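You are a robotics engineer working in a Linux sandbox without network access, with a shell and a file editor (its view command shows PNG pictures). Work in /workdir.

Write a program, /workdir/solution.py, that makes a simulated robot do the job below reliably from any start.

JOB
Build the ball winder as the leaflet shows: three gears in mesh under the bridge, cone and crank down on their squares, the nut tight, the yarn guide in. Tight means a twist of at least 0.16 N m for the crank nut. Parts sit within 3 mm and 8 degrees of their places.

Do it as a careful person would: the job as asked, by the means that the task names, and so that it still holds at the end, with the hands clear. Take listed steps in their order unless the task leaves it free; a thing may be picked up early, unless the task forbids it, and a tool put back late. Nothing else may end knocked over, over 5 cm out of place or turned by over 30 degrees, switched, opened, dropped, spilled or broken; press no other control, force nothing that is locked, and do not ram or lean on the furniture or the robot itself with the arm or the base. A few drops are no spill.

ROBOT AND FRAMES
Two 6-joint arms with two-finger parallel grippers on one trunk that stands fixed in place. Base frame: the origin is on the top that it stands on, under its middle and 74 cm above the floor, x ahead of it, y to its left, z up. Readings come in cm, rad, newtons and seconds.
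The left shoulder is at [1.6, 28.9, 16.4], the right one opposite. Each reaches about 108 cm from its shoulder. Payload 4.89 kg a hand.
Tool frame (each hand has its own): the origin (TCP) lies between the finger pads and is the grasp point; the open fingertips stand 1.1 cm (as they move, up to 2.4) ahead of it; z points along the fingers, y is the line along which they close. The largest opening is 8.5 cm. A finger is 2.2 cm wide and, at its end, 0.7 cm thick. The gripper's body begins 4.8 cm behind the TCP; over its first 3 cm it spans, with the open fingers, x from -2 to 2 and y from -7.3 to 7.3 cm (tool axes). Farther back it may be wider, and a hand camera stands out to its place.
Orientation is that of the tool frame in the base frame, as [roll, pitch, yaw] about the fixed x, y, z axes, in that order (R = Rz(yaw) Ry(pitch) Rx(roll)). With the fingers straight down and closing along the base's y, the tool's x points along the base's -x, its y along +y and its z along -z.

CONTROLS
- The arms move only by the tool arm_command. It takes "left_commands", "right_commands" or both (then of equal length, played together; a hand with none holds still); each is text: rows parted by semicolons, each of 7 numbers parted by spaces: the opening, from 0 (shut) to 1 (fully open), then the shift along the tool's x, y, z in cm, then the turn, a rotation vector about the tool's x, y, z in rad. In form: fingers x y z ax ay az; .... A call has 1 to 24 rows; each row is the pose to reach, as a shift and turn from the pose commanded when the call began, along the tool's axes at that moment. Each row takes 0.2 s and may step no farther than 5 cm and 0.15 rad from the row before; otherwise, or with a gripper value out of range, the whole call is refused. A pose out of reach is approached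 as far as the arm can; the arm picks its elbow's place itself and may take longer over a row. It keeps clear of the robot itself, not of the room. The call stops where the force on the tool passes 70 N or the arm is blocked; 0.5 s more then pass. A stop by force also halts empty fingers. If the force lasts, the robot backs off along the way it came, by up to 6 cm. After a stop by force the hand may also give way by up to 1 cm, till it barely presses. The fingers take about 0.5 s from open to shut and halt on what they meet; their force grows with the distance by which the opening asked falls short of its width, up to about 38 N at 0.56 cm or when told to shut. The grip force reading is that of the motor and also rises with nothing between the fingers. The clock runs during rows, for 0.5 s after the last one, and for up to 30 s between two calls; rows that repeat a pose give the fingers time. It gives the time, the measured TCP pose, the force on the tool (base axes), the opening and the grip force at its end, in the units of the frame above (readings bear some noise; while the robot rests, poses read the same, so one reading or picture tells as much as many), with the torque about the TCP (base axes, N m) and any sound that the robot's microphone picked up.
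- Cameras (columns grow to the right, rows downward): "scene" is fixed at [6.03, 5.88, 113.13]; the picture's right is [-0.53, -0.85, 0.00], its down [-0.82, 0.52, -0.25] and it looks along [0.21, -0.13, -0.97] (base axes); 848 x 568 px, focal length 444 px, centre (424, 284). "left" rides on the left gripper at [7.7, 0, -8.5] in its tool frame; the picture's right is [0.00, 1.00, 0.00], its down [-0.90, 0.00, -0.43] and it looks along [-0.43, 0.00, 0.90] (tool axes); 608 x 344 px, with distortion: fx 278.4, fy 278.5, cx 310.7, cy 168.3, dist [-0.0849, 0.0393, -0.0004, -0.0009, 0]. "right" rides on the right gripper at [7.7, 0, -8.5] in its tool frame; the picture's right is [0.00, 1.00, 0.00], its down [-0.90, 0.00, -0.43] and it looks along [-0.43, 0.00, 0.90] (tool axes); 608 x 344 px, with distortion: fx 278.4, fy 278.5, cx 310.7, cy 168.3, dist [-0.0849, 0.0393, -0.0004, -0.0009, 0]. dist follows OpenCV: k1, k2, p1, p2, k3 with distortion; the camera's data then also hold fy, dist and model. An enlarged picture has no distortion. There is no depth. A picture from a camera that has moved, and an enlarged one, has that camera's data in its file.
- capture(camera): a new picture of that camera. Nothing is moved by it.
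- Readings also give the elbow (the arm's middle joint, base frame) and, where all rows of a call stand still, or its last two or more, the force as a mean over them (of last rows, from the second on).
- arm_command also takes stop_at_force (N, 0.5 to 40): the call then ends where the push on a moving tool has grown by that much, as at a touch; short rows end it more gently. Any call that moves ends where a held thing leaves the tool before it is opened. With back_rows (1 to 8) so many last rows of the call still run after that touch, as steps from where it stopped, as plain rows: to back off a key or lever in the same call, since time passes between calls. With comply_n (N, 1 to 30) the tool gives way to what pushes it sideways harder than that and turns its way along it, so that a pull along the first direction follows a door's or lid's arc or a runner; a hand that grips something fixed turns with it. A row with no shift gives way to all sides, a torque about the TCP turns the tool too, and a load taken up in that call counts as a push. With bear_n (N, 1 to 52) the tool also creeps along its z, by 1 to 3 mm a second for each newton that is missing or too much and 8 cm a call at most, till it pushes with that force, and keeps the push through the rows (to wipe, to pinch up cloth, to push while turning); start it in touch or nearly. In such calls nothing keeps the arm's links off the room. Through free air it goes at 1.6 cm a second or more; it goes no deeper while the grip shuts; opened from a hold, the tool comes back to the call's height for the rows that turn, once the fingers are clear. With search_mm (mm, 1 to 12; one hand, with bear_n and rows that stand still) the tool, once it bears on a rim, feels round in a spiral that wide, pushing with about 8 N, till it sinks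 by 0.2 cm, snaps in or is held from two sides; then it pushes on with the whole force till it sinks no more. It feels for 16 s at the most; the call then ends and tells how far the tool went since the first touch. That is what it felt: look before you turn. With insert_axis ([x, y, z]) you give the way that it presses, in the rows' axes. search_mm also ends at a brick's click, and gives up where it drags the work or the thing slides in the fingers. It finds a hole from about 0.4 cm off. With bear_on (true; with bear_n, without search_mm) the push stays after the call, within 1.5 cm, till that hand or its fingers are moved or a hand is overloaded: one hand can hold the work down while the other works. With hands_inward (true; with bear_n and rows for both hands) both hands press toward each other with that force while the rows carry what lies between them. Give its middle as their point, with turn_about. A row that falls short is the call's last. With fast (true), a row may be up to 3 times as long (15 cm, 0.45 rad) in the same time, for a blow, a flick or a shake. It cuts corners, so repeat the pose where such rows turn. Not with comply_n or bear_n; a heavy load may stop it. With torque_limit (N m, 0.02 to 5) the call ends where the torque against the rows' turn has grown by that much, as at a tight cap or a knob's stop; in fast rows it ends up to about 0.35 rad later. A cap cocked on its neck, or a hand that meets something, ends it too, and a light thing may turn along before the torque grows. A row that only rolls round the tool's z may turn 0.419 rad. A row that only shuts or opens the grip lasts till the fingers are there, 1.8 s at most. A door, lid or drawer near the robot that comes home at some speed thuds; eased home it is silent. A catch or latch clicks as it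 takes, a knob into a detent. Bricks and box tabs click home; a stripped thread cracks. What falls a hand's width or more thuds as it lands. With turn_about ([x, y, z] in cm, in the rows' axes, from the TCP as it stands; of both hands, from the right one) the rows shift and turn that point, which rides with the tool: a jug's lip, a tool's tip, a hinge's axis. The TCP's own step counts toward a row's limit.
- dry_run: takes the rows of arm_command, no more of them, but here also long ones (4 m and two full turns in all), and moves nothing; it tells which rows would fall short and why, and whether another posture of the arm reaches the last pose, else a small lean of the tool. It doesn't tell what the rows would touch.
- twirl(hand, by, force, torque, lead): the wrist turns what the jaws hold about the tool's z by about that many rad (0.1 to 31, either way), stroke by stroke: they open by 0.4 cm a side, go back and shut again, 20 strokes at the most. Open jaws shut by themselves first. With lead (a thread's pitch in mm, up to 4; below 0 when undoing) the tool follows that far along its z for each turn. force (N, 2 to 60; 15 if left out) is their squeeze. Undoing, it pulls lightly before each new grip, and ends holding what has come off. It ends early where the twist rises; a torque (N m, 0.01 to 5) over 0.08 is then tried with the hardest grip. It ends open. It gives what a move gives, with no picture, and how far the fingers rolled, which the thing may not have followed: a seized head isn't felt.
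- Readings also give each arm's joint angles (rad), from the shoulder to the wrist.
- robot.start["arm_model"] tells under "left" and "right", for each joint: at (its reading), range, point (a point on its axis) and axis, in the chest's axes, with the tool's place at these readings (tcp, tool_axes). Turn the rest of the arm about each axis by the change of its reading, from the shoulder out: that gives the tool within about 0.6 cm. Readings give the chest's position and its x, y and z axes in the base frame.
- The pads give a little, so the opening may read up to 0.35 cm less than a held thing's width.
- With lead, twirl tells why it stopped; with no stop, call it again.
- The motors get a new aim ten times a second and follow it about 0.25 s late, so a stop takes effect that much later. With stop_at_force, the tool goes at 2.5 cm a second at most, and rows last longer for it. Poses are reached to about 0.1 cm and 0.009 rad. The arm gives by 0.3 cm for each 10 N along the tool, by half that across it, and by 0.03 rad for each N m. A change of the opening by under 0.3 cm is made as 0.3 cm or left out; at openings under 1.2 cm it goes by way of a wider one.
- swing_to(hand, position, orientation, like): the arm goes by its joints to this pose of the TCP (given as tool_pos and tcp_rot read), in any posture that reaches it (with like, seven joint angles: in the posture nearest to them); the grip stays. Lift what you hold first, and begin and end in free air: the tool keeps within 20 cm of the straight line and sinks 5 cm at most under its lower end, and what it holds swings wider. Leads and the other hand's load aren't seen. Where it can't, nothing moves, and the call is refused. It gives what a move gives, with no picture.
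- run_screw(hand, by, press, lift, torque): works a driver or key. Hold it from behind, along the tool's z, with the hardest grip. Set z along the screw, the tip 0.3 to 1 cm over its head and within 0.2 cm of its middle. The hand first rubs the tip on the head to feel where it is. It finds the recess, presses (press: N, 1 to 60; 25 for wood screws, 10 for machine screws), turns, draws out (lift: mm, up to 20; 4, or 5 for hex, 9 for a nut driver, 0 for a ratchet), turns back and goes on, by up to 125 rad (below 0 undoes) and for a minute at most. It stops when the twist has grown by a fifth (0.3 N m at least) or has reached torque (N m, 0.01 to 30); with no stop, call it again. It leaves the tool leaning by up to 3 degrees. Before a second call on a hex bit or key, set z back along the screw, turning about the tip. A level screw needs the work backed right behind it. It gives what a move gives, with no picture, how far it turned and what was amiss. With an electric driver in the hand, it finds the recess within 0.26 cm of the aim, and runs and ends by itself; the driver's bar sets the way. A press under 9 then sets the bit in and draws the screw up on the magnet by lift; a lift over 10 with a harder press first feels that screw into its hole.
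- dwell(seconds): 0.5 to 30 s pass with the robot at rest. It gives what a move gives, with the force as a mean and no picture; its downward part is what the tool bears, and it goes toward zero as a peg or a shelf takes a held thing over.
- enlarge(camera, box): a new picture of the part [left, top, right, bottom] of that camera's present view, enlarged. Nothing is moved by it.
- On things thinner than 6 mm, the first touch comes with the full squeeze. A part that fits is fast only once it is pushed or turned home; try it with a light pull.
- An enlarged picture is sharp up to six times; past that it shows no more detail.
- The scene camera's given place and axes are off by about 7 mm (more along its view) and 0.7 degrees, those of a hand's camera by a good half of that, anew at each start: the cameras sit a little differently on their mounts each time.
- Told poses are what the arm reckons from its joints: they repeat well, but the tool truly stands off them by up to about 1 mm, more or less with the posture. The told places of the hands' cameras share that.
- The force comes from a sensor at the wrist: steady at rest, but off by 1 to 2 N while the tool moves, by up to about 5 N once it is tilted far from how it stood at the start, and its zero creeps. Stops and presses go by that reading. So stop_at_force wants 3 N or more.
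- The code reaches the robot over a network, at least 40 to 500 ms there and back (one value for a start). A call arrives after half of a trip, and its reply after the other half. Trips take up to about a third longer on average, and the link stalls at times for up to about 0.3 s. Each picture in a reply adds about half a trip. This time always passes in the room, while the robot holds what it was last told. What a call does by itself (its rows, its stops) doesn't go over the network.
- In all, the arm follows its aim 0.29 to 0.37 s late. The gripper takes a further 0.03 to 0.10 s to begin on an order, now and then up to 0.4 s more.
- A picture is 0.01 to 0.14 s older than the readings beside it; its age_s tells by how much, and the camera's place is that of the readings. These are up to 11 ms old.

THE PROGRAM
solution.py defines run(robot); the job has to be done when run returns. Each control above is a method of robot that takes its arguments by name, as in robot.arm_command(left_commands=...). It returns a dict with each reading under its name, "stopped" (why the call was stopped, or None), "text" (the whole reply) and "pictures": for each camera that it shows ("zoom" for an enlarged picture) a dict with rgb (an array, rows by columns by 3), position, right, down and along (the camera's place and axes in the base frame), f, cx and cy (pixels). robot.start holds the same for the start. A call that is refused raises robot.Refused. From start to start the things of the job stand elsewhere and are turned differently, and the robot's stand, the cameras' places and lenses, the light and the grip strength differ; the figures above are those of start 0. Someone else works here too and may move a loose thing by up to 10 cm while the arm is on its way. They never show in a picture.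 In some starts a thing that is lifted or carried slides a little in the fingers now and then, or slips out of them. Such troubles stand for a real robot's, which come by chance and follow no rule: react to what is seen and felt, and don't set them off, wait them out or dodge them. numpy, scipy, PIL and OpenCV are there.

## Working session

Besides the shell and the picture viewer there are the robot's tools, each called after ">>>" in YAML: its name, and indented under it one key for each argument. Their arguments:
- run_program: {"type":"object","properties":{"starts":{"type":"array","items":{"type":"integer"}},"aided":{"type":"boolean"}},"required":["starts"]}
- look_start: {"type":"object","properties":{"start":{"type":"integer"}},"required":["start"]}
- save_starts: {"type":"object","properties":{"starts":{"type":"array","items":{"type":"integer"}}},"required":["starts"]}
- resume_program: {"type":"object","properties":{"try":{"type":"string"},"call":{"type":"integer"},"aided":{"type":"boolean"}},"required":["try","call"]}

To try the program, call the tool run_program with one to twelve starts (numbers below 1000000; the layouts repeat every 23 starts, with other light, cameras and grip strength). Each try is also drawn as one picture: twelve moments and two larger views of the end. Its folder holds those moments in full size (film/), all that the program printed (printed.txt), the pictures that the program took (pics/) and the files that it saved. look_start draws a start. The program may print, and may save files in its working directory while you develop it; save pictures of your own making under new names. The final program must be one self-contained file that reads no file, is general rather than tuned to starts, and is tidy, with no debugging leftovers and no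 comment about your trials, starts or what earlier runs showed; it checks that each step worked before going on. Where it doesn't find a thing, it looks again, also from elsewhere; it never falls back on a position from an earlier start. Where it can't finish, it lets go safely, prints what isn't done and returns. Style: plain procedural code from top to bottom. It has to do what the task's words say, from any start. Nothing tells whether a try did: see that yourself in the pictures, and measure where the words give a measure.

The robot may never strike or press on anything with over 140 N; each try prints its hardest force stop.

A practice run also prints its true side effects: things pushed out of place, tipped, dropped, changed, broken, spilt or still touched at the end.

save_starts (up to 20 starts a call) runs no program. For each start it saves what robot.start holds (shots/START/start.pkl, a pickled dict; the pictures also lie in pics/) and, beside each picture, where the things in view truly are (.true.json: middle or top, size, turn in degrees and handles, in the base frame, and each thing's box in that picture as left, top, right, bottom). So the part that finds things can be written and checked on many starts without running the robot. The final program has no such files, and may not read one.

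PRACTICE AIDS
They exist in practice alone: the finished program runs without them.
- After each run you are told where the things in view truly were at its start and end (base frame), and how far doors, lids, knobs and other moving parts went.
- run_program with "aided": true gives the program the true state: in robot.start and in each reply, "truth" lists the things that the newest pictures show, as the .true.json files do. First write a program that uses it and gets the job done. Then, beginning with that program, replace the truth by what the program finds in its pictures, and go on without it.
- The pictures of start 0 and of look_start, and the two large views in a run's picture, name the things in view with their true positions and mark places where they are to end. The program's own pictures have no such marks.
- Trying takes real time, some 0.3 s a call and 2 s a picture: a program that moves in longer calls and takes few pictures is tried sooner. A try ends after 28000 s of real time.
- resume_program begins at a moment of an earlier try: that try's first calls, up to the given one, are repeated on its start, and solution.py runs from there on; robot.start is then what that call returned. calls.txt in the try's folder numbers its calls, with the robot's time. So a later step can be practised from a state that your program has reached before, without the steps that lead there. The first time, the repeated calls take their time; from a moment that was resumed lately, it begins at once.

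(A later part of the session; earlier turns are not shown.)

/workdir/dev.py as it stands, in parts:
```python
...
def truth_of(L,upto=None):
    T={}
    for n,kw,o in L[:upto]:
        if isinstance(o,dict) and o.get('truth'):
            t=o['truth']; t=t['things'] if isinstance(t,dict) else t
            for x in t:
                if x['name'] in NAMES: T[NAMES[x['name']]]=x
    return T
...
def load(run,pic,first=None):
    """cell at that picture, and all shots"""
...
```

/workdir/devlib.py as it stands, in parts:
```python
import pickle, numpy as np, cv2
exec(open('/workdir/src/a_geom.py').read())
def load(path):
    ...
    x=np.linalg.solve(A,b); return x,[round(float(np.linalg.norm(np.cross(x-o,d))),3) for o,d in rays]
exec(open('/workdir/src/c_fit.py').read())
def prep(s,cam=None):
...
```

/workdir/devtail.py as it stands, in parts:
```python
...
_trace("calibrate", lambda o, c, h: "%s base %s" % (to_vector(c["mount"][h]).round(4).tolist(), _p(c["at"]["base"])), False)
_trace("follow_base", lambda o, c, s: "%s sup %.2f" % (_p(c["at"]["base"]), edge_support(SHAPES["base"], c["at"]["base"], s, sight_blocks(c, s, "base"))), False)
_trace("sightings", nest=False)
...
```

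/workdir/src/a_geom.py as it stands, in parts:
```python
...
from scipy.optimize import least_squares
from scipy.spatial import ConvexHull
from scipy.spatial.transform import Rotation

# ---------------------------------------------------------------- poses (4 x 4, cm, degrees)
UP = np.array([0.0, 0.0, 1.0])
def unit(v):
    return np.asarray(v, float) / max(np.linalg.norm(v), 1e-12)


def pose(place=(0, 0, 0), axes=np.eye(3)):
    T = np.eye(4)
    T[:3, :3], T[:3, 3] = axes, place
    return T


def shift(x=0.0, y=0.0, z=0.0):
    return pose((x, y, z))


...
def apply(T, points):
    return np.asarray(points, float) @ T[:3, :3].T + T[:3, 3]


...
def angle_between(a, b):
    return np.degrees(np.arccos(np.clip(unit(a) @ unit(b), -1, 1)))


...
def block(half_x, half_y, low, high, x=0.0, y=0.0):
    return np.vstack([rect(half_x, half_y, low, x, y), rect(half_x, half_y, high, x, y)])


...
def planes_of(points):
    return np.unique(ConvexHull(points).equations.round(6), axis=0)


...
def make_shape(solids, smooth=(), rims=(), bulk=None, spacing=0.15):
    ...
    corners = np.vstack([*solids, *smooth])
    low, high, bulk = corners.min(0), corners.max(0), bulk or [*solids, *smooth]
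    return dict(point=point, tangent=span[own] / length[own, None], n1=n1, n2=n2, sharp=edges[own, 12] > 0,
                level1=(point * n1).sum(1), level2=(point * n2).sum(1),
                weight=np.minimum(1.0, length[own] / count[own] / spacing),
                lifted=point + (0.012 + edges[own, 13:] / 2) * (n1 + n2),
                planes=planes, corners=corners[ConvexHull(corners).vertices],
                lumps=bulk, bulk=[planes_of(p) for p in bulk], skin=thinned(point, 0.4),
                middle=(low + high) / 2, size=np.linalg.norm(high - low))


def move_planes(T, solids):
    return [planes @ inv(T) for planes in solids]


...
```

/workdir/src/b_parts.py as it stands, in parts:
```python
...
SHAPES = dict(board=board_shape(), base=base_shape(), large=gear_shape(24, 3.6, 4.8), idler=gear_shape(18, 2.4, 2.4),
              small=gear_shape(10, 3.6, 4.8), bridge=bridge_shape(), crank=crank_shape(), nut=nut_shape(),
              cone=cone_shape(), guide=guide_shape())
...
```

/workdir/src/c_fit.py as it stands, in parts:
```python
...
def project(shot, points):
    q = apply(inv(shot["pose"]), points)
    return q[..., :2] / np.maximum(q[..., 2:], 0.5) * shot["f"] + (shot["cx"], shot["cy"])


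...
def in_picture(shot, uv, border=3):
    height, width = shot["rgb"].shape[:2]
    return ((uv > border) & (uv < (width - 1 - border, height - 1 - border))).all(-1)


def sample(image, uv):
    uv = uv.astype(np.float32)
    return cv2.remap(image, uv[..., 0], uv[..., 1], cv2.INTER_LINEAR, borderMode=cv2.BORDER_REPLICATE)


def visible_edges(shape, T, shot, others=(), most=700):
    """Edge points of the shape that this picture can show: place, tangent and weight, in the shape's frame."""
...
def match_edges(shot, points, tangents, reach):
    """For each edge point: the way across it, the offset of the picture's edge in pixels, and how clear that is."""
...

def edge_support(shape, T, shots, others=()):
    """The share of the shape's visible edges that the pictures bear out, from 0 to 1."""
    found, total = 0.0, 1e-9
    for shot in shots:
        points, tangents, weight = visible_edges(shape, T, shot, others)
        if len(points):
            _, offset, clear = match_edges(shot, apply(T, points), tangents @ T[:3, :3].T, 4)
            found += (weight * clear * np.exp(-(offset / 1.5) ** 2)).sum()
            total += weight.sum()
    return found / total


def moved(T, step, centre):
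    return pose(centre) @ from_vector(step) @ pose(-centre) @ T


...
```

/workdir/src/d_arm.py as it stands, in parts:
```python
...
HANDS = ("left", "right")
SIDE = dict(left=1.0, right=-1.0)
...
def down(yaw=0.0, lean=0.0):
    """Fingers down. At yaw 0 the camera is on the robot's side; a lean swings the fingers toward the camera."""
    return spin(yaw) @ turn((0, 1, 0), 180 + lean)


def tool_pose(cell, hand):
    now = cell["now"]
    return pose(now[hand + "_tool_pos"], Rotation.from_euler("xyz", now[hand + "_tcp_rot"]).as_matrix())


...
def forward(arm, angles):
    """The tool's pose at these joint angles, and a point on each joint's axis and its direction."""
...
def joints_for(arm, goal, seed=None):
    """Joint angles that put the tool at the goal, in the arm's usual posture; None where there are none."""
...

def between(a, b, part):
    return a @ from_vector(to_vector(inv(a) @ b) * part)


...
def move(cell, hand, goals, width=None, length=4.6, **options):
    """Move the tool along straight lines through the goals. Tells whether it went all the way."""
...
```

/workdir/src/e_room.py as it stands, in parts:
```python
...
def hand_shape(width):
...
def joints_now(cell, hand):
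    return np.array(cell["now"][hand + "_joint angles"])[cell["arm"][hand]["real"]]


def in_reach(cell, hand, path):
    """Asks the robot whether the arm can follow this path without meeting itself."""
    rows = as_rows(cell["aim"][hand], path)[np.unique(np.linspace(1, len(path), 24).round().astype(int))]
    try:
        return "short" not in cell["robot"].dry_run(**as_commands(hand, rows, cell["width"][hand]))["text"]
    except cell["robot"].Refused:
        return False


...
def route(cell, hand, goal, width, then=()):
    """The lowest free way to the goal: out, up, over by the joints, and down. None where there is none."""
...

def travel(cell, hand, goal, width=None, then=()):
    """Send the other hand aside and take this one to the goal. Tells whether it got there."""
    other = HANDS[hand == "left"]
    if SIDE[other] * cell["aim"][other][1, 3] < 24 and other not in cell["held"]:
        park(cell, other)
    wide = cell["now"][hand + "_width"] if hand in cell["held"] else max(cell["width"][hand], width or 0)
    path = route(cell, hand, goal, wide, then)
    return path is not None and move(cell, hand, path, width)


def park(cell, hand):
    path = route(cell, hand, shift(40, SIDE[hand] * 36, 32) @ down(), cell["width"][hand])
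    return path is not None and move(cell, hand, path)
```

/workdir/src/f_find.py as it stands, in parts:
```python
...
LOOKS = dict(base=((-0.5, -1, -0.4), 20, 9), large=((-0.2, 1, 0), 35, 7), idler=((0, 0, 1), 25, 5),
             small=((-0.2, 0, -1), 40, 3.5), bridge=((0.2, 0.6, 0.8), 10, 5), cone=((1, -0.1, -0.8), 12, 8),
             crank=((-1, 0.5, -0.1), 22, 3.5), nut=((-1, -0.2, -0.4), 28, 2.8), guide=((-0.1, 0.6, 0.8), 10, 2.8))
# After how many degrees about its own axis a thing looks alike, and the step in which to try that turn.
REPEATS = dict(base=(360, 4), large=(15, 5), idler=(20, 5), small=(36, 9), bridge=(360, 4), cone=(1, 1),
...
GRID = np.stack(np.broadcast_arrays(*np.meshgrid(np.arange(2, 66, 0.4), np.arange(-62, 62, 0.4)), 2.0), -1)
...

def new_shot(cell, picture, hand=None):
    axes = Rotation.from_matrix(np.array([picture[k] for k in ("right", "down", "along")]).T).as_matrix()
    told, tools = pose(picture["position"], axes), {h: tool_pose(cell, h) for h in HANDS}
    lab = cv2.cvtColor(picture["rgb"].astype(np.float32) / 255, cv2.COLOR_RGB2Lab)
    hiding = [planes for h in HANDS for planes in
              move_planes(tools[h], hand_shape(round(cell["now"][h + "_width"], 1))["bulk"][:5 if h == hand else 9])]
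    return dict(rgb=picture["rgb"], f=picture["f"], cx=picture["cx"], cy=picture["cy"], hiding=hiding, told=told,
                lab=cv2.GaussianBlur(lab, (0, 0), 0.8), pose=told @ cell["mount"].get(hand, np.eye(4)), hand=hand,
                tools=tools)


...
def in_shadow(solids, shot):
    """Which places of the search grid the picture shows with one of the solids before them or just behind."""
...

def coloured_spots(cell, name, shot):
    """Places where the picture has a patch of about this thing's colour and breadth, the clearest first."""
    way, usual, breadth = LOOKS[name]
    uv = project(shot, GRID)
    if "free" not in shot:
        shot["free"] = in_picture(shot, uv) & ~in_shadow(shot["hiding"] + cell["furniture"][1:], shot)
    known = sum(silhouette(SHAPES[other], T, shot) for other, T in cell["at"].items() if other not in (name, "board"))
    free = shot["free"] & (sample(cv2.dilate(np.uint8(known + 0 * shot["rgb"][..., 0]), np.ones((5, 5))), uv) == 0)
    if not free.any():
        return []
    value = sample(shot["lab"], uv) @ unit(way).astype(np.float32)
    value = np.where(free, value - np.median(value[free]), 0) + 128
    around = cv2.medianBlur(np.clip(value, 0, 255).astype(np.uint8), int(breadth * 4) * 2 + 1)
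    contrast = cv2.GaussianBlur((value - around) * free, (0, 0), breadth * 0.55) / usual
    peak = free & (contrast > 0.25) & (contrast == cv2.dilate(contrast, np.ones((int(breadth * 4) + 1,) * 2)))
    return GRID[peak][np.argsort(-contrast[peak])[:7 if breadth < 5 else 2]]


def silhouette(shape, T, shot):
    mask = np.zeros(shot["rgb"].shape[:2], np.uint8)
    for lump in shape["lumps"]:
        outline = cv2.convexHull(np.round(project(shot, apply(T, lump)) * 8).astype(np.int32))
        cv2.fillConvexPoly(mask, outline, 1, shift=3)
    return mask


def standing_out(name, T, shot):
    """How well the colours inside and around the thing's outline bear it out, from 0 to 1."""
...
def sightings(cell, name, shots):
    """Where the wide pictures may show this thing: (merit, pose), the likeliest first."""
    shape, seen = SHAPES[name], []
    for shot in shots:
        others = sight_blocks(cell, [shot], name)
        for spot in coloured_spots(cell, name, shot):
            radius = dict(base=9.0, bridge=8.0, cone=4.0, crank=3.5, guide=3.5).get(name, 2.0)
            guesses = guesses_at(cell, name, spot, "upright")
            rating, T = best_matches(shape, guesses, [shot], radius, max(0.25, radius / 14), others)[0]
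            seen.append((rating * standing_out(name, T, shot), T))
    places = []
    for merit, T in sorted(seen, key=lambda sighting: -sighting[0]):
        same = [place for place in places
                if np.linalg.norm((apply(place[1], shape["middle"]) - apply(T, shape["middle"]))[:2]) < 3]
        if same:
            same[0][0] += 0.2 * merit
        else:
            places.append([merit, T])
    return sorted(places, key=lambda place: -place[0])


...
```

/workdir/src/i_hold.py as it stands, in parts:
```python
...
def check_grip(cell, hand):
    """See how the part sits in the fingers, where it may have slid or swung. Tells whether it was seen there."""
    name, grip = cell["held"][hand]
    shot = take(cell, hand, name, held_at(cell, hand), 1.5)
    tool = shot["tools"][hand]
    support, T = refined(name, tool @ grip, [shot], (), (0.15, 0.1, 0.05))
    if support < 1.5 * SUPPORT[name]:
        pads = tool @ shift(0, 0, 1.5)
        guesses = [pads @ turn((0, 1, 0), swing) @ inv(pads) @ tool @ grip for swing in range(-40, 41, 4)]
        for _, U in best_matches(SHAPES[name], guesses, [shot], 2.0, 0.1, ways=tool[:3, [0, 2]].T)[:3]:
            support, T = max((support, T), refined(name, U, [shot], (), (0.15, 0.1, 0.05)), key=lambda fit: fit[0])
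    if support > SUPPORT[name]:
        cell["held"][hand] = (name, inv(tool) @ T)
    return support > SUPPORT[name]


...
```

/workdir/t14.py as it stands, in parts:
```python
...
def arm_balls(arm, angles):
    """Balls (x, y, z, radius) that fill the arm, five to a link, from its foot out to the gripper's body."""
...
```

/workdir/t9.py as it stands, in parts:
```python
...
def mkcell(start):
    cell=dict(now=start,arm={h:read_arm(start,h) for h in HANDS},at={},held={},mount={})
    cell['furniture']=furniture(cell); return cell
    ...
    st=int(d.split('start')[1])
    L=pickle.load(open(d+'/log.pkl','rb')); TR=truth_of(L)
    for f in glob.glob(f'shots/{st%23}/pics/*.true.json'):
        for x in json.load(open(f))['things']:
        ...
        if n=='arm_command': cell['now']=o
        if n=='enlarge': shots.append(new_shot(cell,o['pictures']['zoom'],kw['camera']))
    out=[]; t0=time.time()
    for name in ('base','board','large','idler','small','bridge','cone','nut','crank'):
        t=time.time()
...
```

```bash
cd /workdir && cat > t15.py <<'E'
exec(open('t14.py').read().split("rows=pickle")[0])
from scipy.spatial.distance import cdist
def gap(a,b): return (cdist(a[:,:3],b[:,:3])-a[:,3:]-b[:,3]).min()
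arm=pickle.load(open('dry.pkl','rb'))[0][6]
def body(h,q):
    T=forward(arm[h],q)[0]; sk=apply(T,hand_shape(5.0)['skin'][::6]); return np.vstack([arm_balls(arm[h],q),np.c_[sk,0*sk[:,0]]])
for h,spots in (('left',[(16,-37),(12,-24),(20,-35),(24,-31),(19,-41),(29,-41),(15,-30),(34,-34),(28,-14)]),('right',[(12,28),(18,26),(21,38),(16,25),(31,35),(28,9)])):
    o=HANDS[h=='left']; post=[]
    for sp in spots:
        l=[]
        for yaw in range(0,360,30):
            for lean in (0,20,-20):
                q=joints_for(arm[h],shift(*sp,3)@down(yaw,lean))
                if q is not None: l.append(body(h,q)[10:])
        post.append(l)
    res=[]
    for x in (20,30,40,55,70):
        for y in (36,45,55,65,75):
            for z in (32,45,60):
                q=joints_for(arm[o],shift(x,SIDE[o]*y,z)@down())
                if q is None: continue
                B=body(o,q); g=[np.array([gap(b,B) for b in l]) for l in post]
                res.append((-np.mean([np.minimum(a,5).mean() for a in g]),x,y,z,[int(100*(a>3).mean()) for a in g],q[:3].round(2),np.abs(B[:,1]).max().round()+5,(B[:,0]-B[:,3]).min().round()))
    res.sort(key=lambda r:r[0])
    print(h)
    for r in res[:6]+[r for r in res if r[1:4] in((40,36,32),(40,45,45),(40,55,45),(30,45,45),(55,45,45),(40,45,60))]: print(' ',round(r[0],2),*r[1:])
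E
python3 t15.py
```

```text
left
  -0.25 55 36 32 [0, 0, 8, 63, 9, 84, 0, 100, 100] [-0.15 -0.04  1.68] 54.0 -1.0
  -0.2 55 36 45 [0, 0, 8, 63, 9, 84, 0, 100, 100] [-0.15 -0.01  1.31] 54.0 0.0
  -0.13 40 36 45 [0, 0, 8, 54, 9, 84, 0, 100, 100] [-0.22 -0.36  1.59] 53.0 -14.0
  -0.02 40 36 60 [0, 0, 8, 54, 9, 84, 0, 100, 100] [-0.22 -0.18  1.02] 53.0 -6.0
  0.07 40 36 32 [0, 0, 8, 54, 6, 76, 0, 78, 100] [-0.22 -0.42  1.97] 53.0 -16.0
  0.23 55 36 60 [0, 0, 8, 33, 9, 76, 0, 100, 100] [-0.15  0.2   0.64] 54.0 0.0
  0.07 40 36 32 [0, 0, 8, 54, 6, 76, 0, 78, 100] [-0.22 -0.42  1.97] 53.0 -16.0
  0.89 55 45 45 [0, 0, 0, 15, 6, 73, 0, 100, 96] [-0.34 -0.01  1.32] 61.0 0.0
  1.25 40 45 45 [0, 0, 0, 0, 0, 73, 0, 87, 93] [-0.49 -0.37  1.6 ] 58.0 -12.0
  1.45 40 45 60 [0, 0, 0, 0, 0, 73, 0, 87, 93] [-0.49 -0.19  1.03] 58.0 -5.0
  2.07 30 45 45 [0, 0, 0, 0, 0, 53, 0, 75, 96] [-0.71 -0.62  1.71] 56.0 -16.0
  2.31 40 55 45 [0, 0, 0, 0, 0, 23, 0, 75, 96] [-0.74 -0.32  1.57] 66.0 -7.0
right
  -1.75 20 75 60 [22, 71, 0, 72, 42, 100] [-1.55 -0.15  1.  ] 86.0 -13.0
  -1.7 20 75 45 [19, 68, 0, 72, 42, 100] [-1.55 -0.33  1.57] 86.0 -13.0
  -1.65 20 65 60 [16, 68, 0, 72, 42, 100] [-1.54 -0.34  1.13] 76.0 -13.0
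  -1.65 20 75 32 [16, 68, 0, 69, 42, 100] [-1.55 -0.38  1.94] 86.0 -13.0
  -1.32 20 55 60 [16, 48, 0, 63, 39, 100] [-1.53 -0.51  1.18] 66.0 -14.0
  -1.32 20 65 45 [16, 31, 0, 63, 42, 100] [-1.54 -0.55  1.68] 76.0 -13.0
  -0.11 40 36 32 [0, 0, 13, 0, 78, 100] [-0.22 -0.42  1.97] 56.0 -19.0
  0.31 55 45 45 [0, 0, 16, 0, 87, 100] [-0.34 -0.01  1.32] 59.0 -4.0
  0.68 40 45 45 [0, 0, 5, 0, 81, 100] [-0.49 -0.37  1.6 ] 56.0 -19.0
  0.72 40 45 60 [0, 0, 5, 0, 81, 100] [-0.49 -0.19  1.03] 56.0 -13.0
  0.86 30 45 45 [0, 0, 0, 0, 72, 100] [-0.71 -0.62  1.71] 56.0 -27.0
  0.87 40 55 45 [0, 0, 0, 0, 72, 100] [-0.74 -0.32  1.57] 66.0 -18.0
```

```bash
cd /workdir && python3 - <<'E'
def sub(f,a,b,n=1):
    s=open(f).read(); assert s.count(a)>=1,(f,a); open(f,'w').write(s.replace(a,b) if n==0 else s.replace(a,b,n))
open('ed.py','w').write('''def sub(f,a,b):
    f='/workdir/src/'+f if '/' not in f and f!='devtail.py' else f
    s=open(f).read(); assert s.count(a)==1,(f,s.count(a),a); open(f,'w').write(s.replace(a,b))
def fn(f,name,new):
    import re
    f='/workdir/src/'+f; s=open(f).read()
    m=re.search(r'^def %s\\(.*?(?=^\\S|\\Z)'%name,s,re.S|re.M); assert m,name
    m=re.search(r'^def %s\\([^\\n]*\\n(?:[ ][^\\n]*\\n|\\n)*'%name,s,re.M)
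    open(f,'w').write(s[:m.start()]+(new.strip('\\n')+'\\n\\n\\n' if new else '')+s[m.end():])
''')
E
python3 - <<'E'
import sys; sys.path.insert(0,'/workdir')
from ed import *
sub('a_geom.py','from scipy.spatial import ConvexHull\n','from scipy.spatial import ConvexHull\nfrom scipy.spatial.distance import cdist\n')
fn('a_geom.py','rounded','''
def grown(points, r):
    ways = np.array([unit(np.array(v) - 1.0) for v in np.ndindex(3, 3, 3) if v != (1, 1, 1)])
    return (np.array(points)[:, None] + r * ways).reshape(-1, 3)


def rounded(half_x, half_y, low, high, r, x=0.0, y=0.0):
    return grown(block(half_x - r, half_y - r, low + r, high - r, x, y), r)
''')
fn('c_fit.py','edge_support','''
def edge_support(shape, T, shots, others=()):
    """The share of the shape's visible edges that the pictures bear out, from 0 to 1; each direction counts alike."""
    found, total = np.zeros(4), np.full(4, 1e-9)
    for shot in shots:
        points, tangents, weight = visible_edges(shape, T, shot, others)
        if len(points):
            across, offset, clear = match_edges(shot, apply(T, points), tangents @ T[:3, :3].T, 4)
            along = project(shot, apply(T, shape["middle"] + np.array([(0, 0, 0), shape["longest"]])))
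            way = np.arctan2(*across.T) - np.arctan2(*(along[1] - along[0]))
            way = np.round(way * 4 / np.pi).astype(int) % 4
            found += np.bincount(way, weight * clear * np.exp(-(offset / 1.5) ** 2), 4)
            total += np.bincount(way, weight, 4)
    return np.average(found / total, weights=total / (total + 0.1 * total.sum()))
''')
sub('a_geom.py','middle=(low + high) / 2, size=np.linalg.norm(high - low))','middle=(low + high) / 2, size=np.linalg.norm(high - low), longest=np.eye(3)[np.argmax(high - low)])')
sub('d_arm.py','def between(a, b, part):','''def links_of(arm, angles):
    """The arm's links from its foot to the gripper's body: both ends and the radius of each."""
    T, p, axes = forward(arm, angles)
    side = axes[1]
    return [(p[0] * (1, 1, 0), p[0] + 2 * UP, 6.0), (p[0], p[1] + 2 * side, 6.0), (p[1], p[2] + 13.1 * side, 5.0),
            (p[2] + 2 * side, p[2] + 14 * side, 5.5), (p[2], p[3], 3.8), (p[3] - 2 * side, p[4], 4.0),
            (p[4], p[5], 4.0), (p[5], apply(T, (0, 0, -9)), 4.0)]


def between(a, b, part):''')
sub('e_room.py','def in_reach(cell, hand, path):','''def balls_of(arm, angles):
    """Balls (x, y, z, radius) that fill the arm, eight to a link, and its hand."""
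    ends = np.array([[(*a, radius), (*b, radius)] for a, b, radius in links_of(arm, angles)])
    skin = apply(forward(arm, angles)[0], hand_shape(5.0)["skin"][::6])
    return np.vstack([*np.linspace(ends[:, 0], ends[:, 1], 8, axis=1), np.c_[skin, np.zeros(len(skin))]])


def parking(hand):
    return shift(48, SIDE[hand] * 35, 42) @ down()


def elbow_room(cell, hand, angles):
    """How far the arm stays from its own foot and upper arm, and from the other arm when that is parked."""
    own = balls_of(cell["arm"][hand], angles)
    pairs = (own[40:], own[:24]), (own[16:], cell["parked"][HANDS[hand == "left"]])
    return min((cdist(a[:, :3], b[:, :3]) - a[:, 3:] - b[:, 3]).min() for a, b in pairs)


def awkward(cell, hand, T):
    """A cost for the arm's posture at this pose; infinite where it is out of reach."""
    angles = joints_for(cell["arm"][hand], T)
    room = -1.0 if angles is None else elbow_room(cell, hand, angles)
    if room < 0.5:
        return np.inf
    return (angle_between(T[:3, 2], -UP) / 15 + abs(angles[5]) / 1.5 + 3 * max(0, 4.5 - room)
            + 8 * max(0, angles[2] - 2.6) + 8 * max(0, 0.9 - angles[2]))


def in_reach(cell, hand, path):''')
fn('h_task.py','awkward','')
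fn('e_room.py','travel','''
def travel(cell, hand, goal, width=None, then=()):
    """Park the other hand and take this one to the goal. Tells whether it got there."""
    park(cell, HANDS[hand == "left"])
    wide = cell["now"][hand + "_width"] if hand in cell["held"] else max(cell["width"][hand], width or 0)
    path = route(cell, hand, goal, wide, then)
    return path is not None and move(cell, hand, path, width)
''')
fn('e_room.py','park','''
def park(cell, hand):
    if np.abs(cell["aim"][hand] - parking(hand)).max() > 0.5:
        path = route(cell, hand, parking(hand), cell["now"][hand + "_width"])
        if path:
            move(cell, hand, path)
''')
fn('f_find.py','new_shot','''
def new_shot(cell, picture, hand):
    axes = Rotation.from_matrix(np.array([picture[k] for k in ("right", "down", "along")]).T).as_matrix()
    told, lab = pose(picture["position"], axes), cv2.cvtColor(picture["rgb"].astype(np.float32) / 255, cv2.COLOR_RGB2Lab)
    shot = dict(rgb=picture["rgb"], lab=cv2.GaussianBlur(lab, (0, 0), 0.8), f=picture["f"], cx=picture["cx"],
                cy=picture["cy"], hand=hand, tool=tool_pose(cell, hand), told=told, pose=told @ cell["mount"][hand])
    fingers = hand_shape(round(cell["now"][hand + "_width"], 1))["bulk"][:5]
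    links = [grown(link[:2], link[2]) for h in HANDS for link in links_of(cell["arm"][h], joints_now(cell, h))[1:3]]
    links = [planes_of(points) for points in links if in_picture(shot, project(shot, points)).any()]
    return dict(shot, hiding=move_planes(shot["tool"], fingers) + links)
''')
sub('i_hold.py','tool = shot["tools"][hand]','tool = shot["tool"]')
fn('f_find.py','coloured_spots','''
def peaks(contrast, free, breadth, count):
    peak = free & (contrast > 0.25) & (contrast == cv2.dilate(contrast, np.ones((int(breadth * 4) + 1,) * 2)))
    return list(GRID[peak][np.argsort(-contrast[peak])[:count]])


def likely_spots(cell, name, shot):
    """Places where the picture has a patch of about this thing's colour and breadth, or a knot of unknown edges."""
    way, usual, breadth = LOOKS[name]
    uv, known = project(shot, GRID), np.zeros(shot["rgb"].shape[:2], np.uint8)
    if "free" not in shot:
        shot["free"] = in_picture(shot, uv) & ~in_shadow(shot["hiding"] + cell["furniture"][1:], shot)
    for other, T in cell["at"].items():
        known |= silhouette(SHAPES[other], T, shot) if other not in (name, "board") else 0
    free = shot["free"] & (sample(cv2.dilate(known, np.ones((5, 5))), uv) == 0)
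    if not free.any():
        return []
    value = sample(shot["lab"], uv) @ unit(way).astype(np.float32)
    value = np.where(free, value - np.median(value[free]), 0) + 128
    around = cv2.medianBlur(np.clip(value, 0, 255).astype(np.uint8), int(breadth * 4) * 2 + 1)
    contrast = cv2.GaussianBlur((value - around) * free, (0, 0), breadth * 0.55) / usual
    spots = peaks(contrast, free, breadth, 7 if breadth < 5 else 2)
    if name in PALE:
        steep = sum((cv2.Sobel(shot["lab"], -1, *way) / 8) ** 2 for way in ((1, 0), (0, 1))).sum(2)
        edges = sample(cv2.GaussianBlur(steep / (steep + 8), (0, 0), 1.2), uv)
        free &= sample(cv2.erode(np.uint8(free), np.ones((5, 5))), np.indices(free.shape)[::-1].transpose(1, 2, 0)) > 0
        spots += peaks(cv2.GaussianBlur(edges * free, (0, 0), breadth * 1.0) / 0.4, free, breadth, 5)
    return spots
''')
sub('f_find.py','''        free &= sample(cv2.erode(np.uint8(free), np.ones((5, 5))), np.indices(free.shape)[::-1].transpose(1, 2, 0)) > 0
''','''        free = cv2.erode(np.uint8(free), np.ones((5, 5))) > 0
''')
sub('f_find.py','coloured_spots(cell, name, shot):\n            radius','likely_spots(cell, name, shot):\n            radius')
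sub('f_find.py','rating * standing_out(name, T, shot), T))','rating * max(standing_out(name, T, shot), rating * (name in PALE)), T))')
sub('f_find.py','# After how many degrees','PALE = ("bridge", "cone", "guide")\n# After how many degrees')
E
cd /workdir; sed -i "s/held={},mount={})/held={},mount={h:np.eye(4) for h in HANDS})/; s/for name in ('base','board','large','idler','small','bridge','cone','nut','crank')/for name in ('base','board','large','idler','small','cone','bridge','nut','crank')/; s/if n=='enlarge': shots/if n=='enlarge' and len(shots)<4: shots/" t9.py; ls runs | tr '\n' ' '; time python3 t9.py runs/022_start{18,20}
```

```text
002_start1 004_start1 005_start1 006_start1 007_start1 008_start1 009_start0 009_start10 009_start12 009_start14 009_start17 009_start19 009_start2 009_start21 009_start3 009_start4 009_start6 009_start8 010_start8 011_start8 012_start8 013_start10 013_start14 013_start6 014_start8 015_start8 016_start8 017_start8 018_start8 019_start8 020_start8 021_start8 022_start1 022_start11 022_start16 022_start18 022_start20 022_start5 18 bas 0.4 0.72/0.00 y0 | boa 0.4 1.00/0.00 | lar 29.8!!! 0.22/0.02 | idl 31.4!!! 0.23/0.03 | sma 19.7!!! 0.27/0.02 | con 0.5 0.26/0.10 | bri 11.7!!! 0.91/0.21 y0 | nut 36.0!!! 0.43/0.09 | cra 48.2!!! 0.31/0.18 24s
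20 bas 0.8 0.41/0.03 y0 | boa 0.5 1.00/0.00 | lar 32.2!!! 0.22/0.00 | idl 34.4!!! 0.26/0.01 | sma 24.5!!! 0.29/0.01 | con 0.9 0.39/0.18 | bri 0.2 0.49/0.20 y0 | nut 0.4 0.43/0.23 | cra 1.3 0.68/0.09 23s
real	0m47.912s
user	0m55.727s
sys	0m0.227s
```

```bash
cd /workdir && python3 - <<'E'
s=open('t9.py').read()
s=s.replace("TR=truth_of(L)\n","TR={}\n    for k in range(len(L[:40]),0,-1): TR.update(truth_of(L[k-1:k]))\n")
open('t9.py','w').write(s)
E
export OMP_NUM_THREADS=1 OPENBLAS_NUM_THREADS=1; (python3 t9.py runs/009_start{0,10,12,14,17,19,2,21,3} > o1.txt &  python3 t9.py runs/009_start{4,6,8} runs/022_* > o2.txt; wait); cat o1.txt o2.txt | sed 's/ | boa[^|]*|/ |/; s/ | / /g'
```

```text
0 bas 0.5 0.55/0.00 y0 (3.4s) lar 0.4 0.20/0.00 (0.4s) idl 0.2 0.28/0.05 (0.6s) sma 1.5 0.36/0.01 (1.4s) con 0.6 0.45/0.15 (1.6s) bri 0.9 1.02/0.16 y0 (10.4s) nut 0.7 0.55/0.18 (1.6s) cra 0.5 0.37/0.15 (3.9s) 24s
10 bas 0.9 0.54/0.01 y0 lar 0.9 0.18/0.02 idl 0.8 0.25/0.02 sma 0.9 0.26/0.02 con 0.9 0.38/0.11 bri 0.8 0.56/0.31 y0 nut 1.0 0.34/0.09 cra 0.9 0.49/0.12 24s
12 bas 1.1 0.36/0.01 y0 lar 1.0 0.18/0.00 idl 0.7 0.26/0.05 sma 0.9 0.19/0.02 con 0.4 0.39/0.15 bri 0.6 1.08/0.29 y0 nut 0.6 0.49/0.28 cra 1.0 0.30/0.14 23s
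14 bas 0.2 0.37/0.01 y0 lar 0.1 0.16/0.00 idl 0.3 0.25/0.04 sma 0.8 0.27/0.02 con 0.1 0.68/0.14 bri 0.9 1.07/0.33 y0 nut 1.0 0.41/0.19 cra 0.2 0.43/0.11 24s
17 bas 0.7 0.46/0.01 y0 lar 0.6 0.18/0.00 idl 0.6 0.25/0.05 sma 0.6 0.25/0.02 con 0.3 0.63/0.16 bri 0.2 1.17/0.16 y0 nut 0.2 0.56/0.23 cra 0.9 0.50/0.13 22s
19 bas 0.8 0.50/0.01 y0 lar 0.5 0.22/0.00 idl 0.6 0.27/0.05 sma 1.0 0.35/0.02 con 0.4 0.61/0.18 bri 0.3 1.07/0.23 y0 nut 0.3 0.44/0.19 cra 0.6 0.55/0.13 22s
2 bas 0.4 0.45/0.02 y0 lar 0.2 0.10/0.00 idl 0.1 0.24/0.05 sma 0.4 0.28/0.02 con 0.4 0.57/0.13 bri 0.4 1.13/0.29 y0 nut 0.5 0.58/0.22 cra 0.8 0.58/0.13 22s
21 bas 0.7 0.52/0.01 y0 lar 0.6 0.22/0.00 idl 0.4 0.24/0.04 sma 0.2 0.23/0.01 con 0.5 0.70/0.18 bri 0.5 0.89/0.22 y0 nut 0.6 0.34/0.24 cra 13.0!!! 0.21/0.14 22s
3 bas 0.5 0.39/0.00 y0 lar 0.3 0.21/0.01 idl 0.1 0.27/0.04 sma 0.8 0.23/0.01 con 1.6 0.54/0.13 bri 1.0 1.20/0.20 y0 nut 0.1 0.42/0.27 cra 0.9 0.58/0.10 22s
4 bas 0.7 0.31/0.01 y0 lar 0.6 0.17/0.00 idl 0.9 0.28/0.05 sma 0.7 0.25/0.01 con 0.3 0.41/0.17 bri 0.9 1.02/0.26 y0 nut 0.3 0.48/0.24 cra 0.7 0.34/0.09 23s
6 bas 0.8 0.35/0.00 y0 lar 0.6 0.23/0.00 idl 0.7 0.28/0.05 sma 0.3 0.35/0.01 con 0.3 0.60/0.15 bri 0.8 1.17/0.22 y0 nut 1.0 0.35/0.24 cra 0.6 0.61/0.13 23s
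8 bas 0.6 0.56/0.03 y0 lar 0.7 0.23/0.00 idl 0.8 0.23/0.02 sma 0.4 0.25/0.02 con 0.2 0.55/0.12 bri 0.5 0.82/0.32 y0 nut 1.0 0.60/0.19 cra 0.2 0.57/0.18 25s
1 bas 0.5 0.39/0.02 y0 lar 1.7 0.25/0.01 idl 0.3 0.26/0.03 sma 1.1 0.29/0.02 con 0.5 0.48/0.12 bri 0.4 0.65/0.43 y0 nut 0.6 0.49/0.31 cra 1.0 0.45/0.15 23s
11 bas 0.8 0.72/0.00 y0 lar 0.3 0.18/0.01 idl 0.4 0.29/0.02 sma 0.4 0.40/0.02 con 0.9 0.43/0.09 bri 0.7 0.56/0.33 y0 nut 0.7 0.58/0.24 cra 0.9 0.36/0.13 23s
16 bas 0.4 0.45/0.01 y0 lar 0.2 0.19/0.00 idl 0.7 0.20/0.03 sma 1.0 0.28/0.02 con 0.5 0.59/0.13 bri 0.6 0.82/0.22 y0 nut 1.2 0.68/0.35 cra 1.2 0.61/0.12 20s
18 bas 0.4 0.72/0.00 y0 lar 1.0 0.22/0.02 idl 0.6 0.23/0.03 sma 0.3 0.27/0.02 con 0.5 0.26/0.10 bri 0.2 0.91/0.21 y0 nut 0.6 0.43/0.09 cra 0.3 0.31/0.18 24s
20 bas 0.8 0.41/0.03 y0 lar 0.7 0.22/0.00 idl 0.7 0.26/0.01 sma 0.3 0.29/0.01 con 0.9 0.39/0.18 bri 0.2 0.49/0.20 y0 nut 0.4 0.43/0.23 cra 1.3 0.68/0.09 23s
5 bas 0.2 0.54/0.02 y0 lar 0.5 0.15/0.00 idl 0.5 0.22/0.05 sma 0.8 0.30/0.02 con 0.4 0.46/0.17 bri 0.9 1.11/0.32 y0 nut 0.2 0.41/0.18 cra 0.1 0.69/0.13 22s
```

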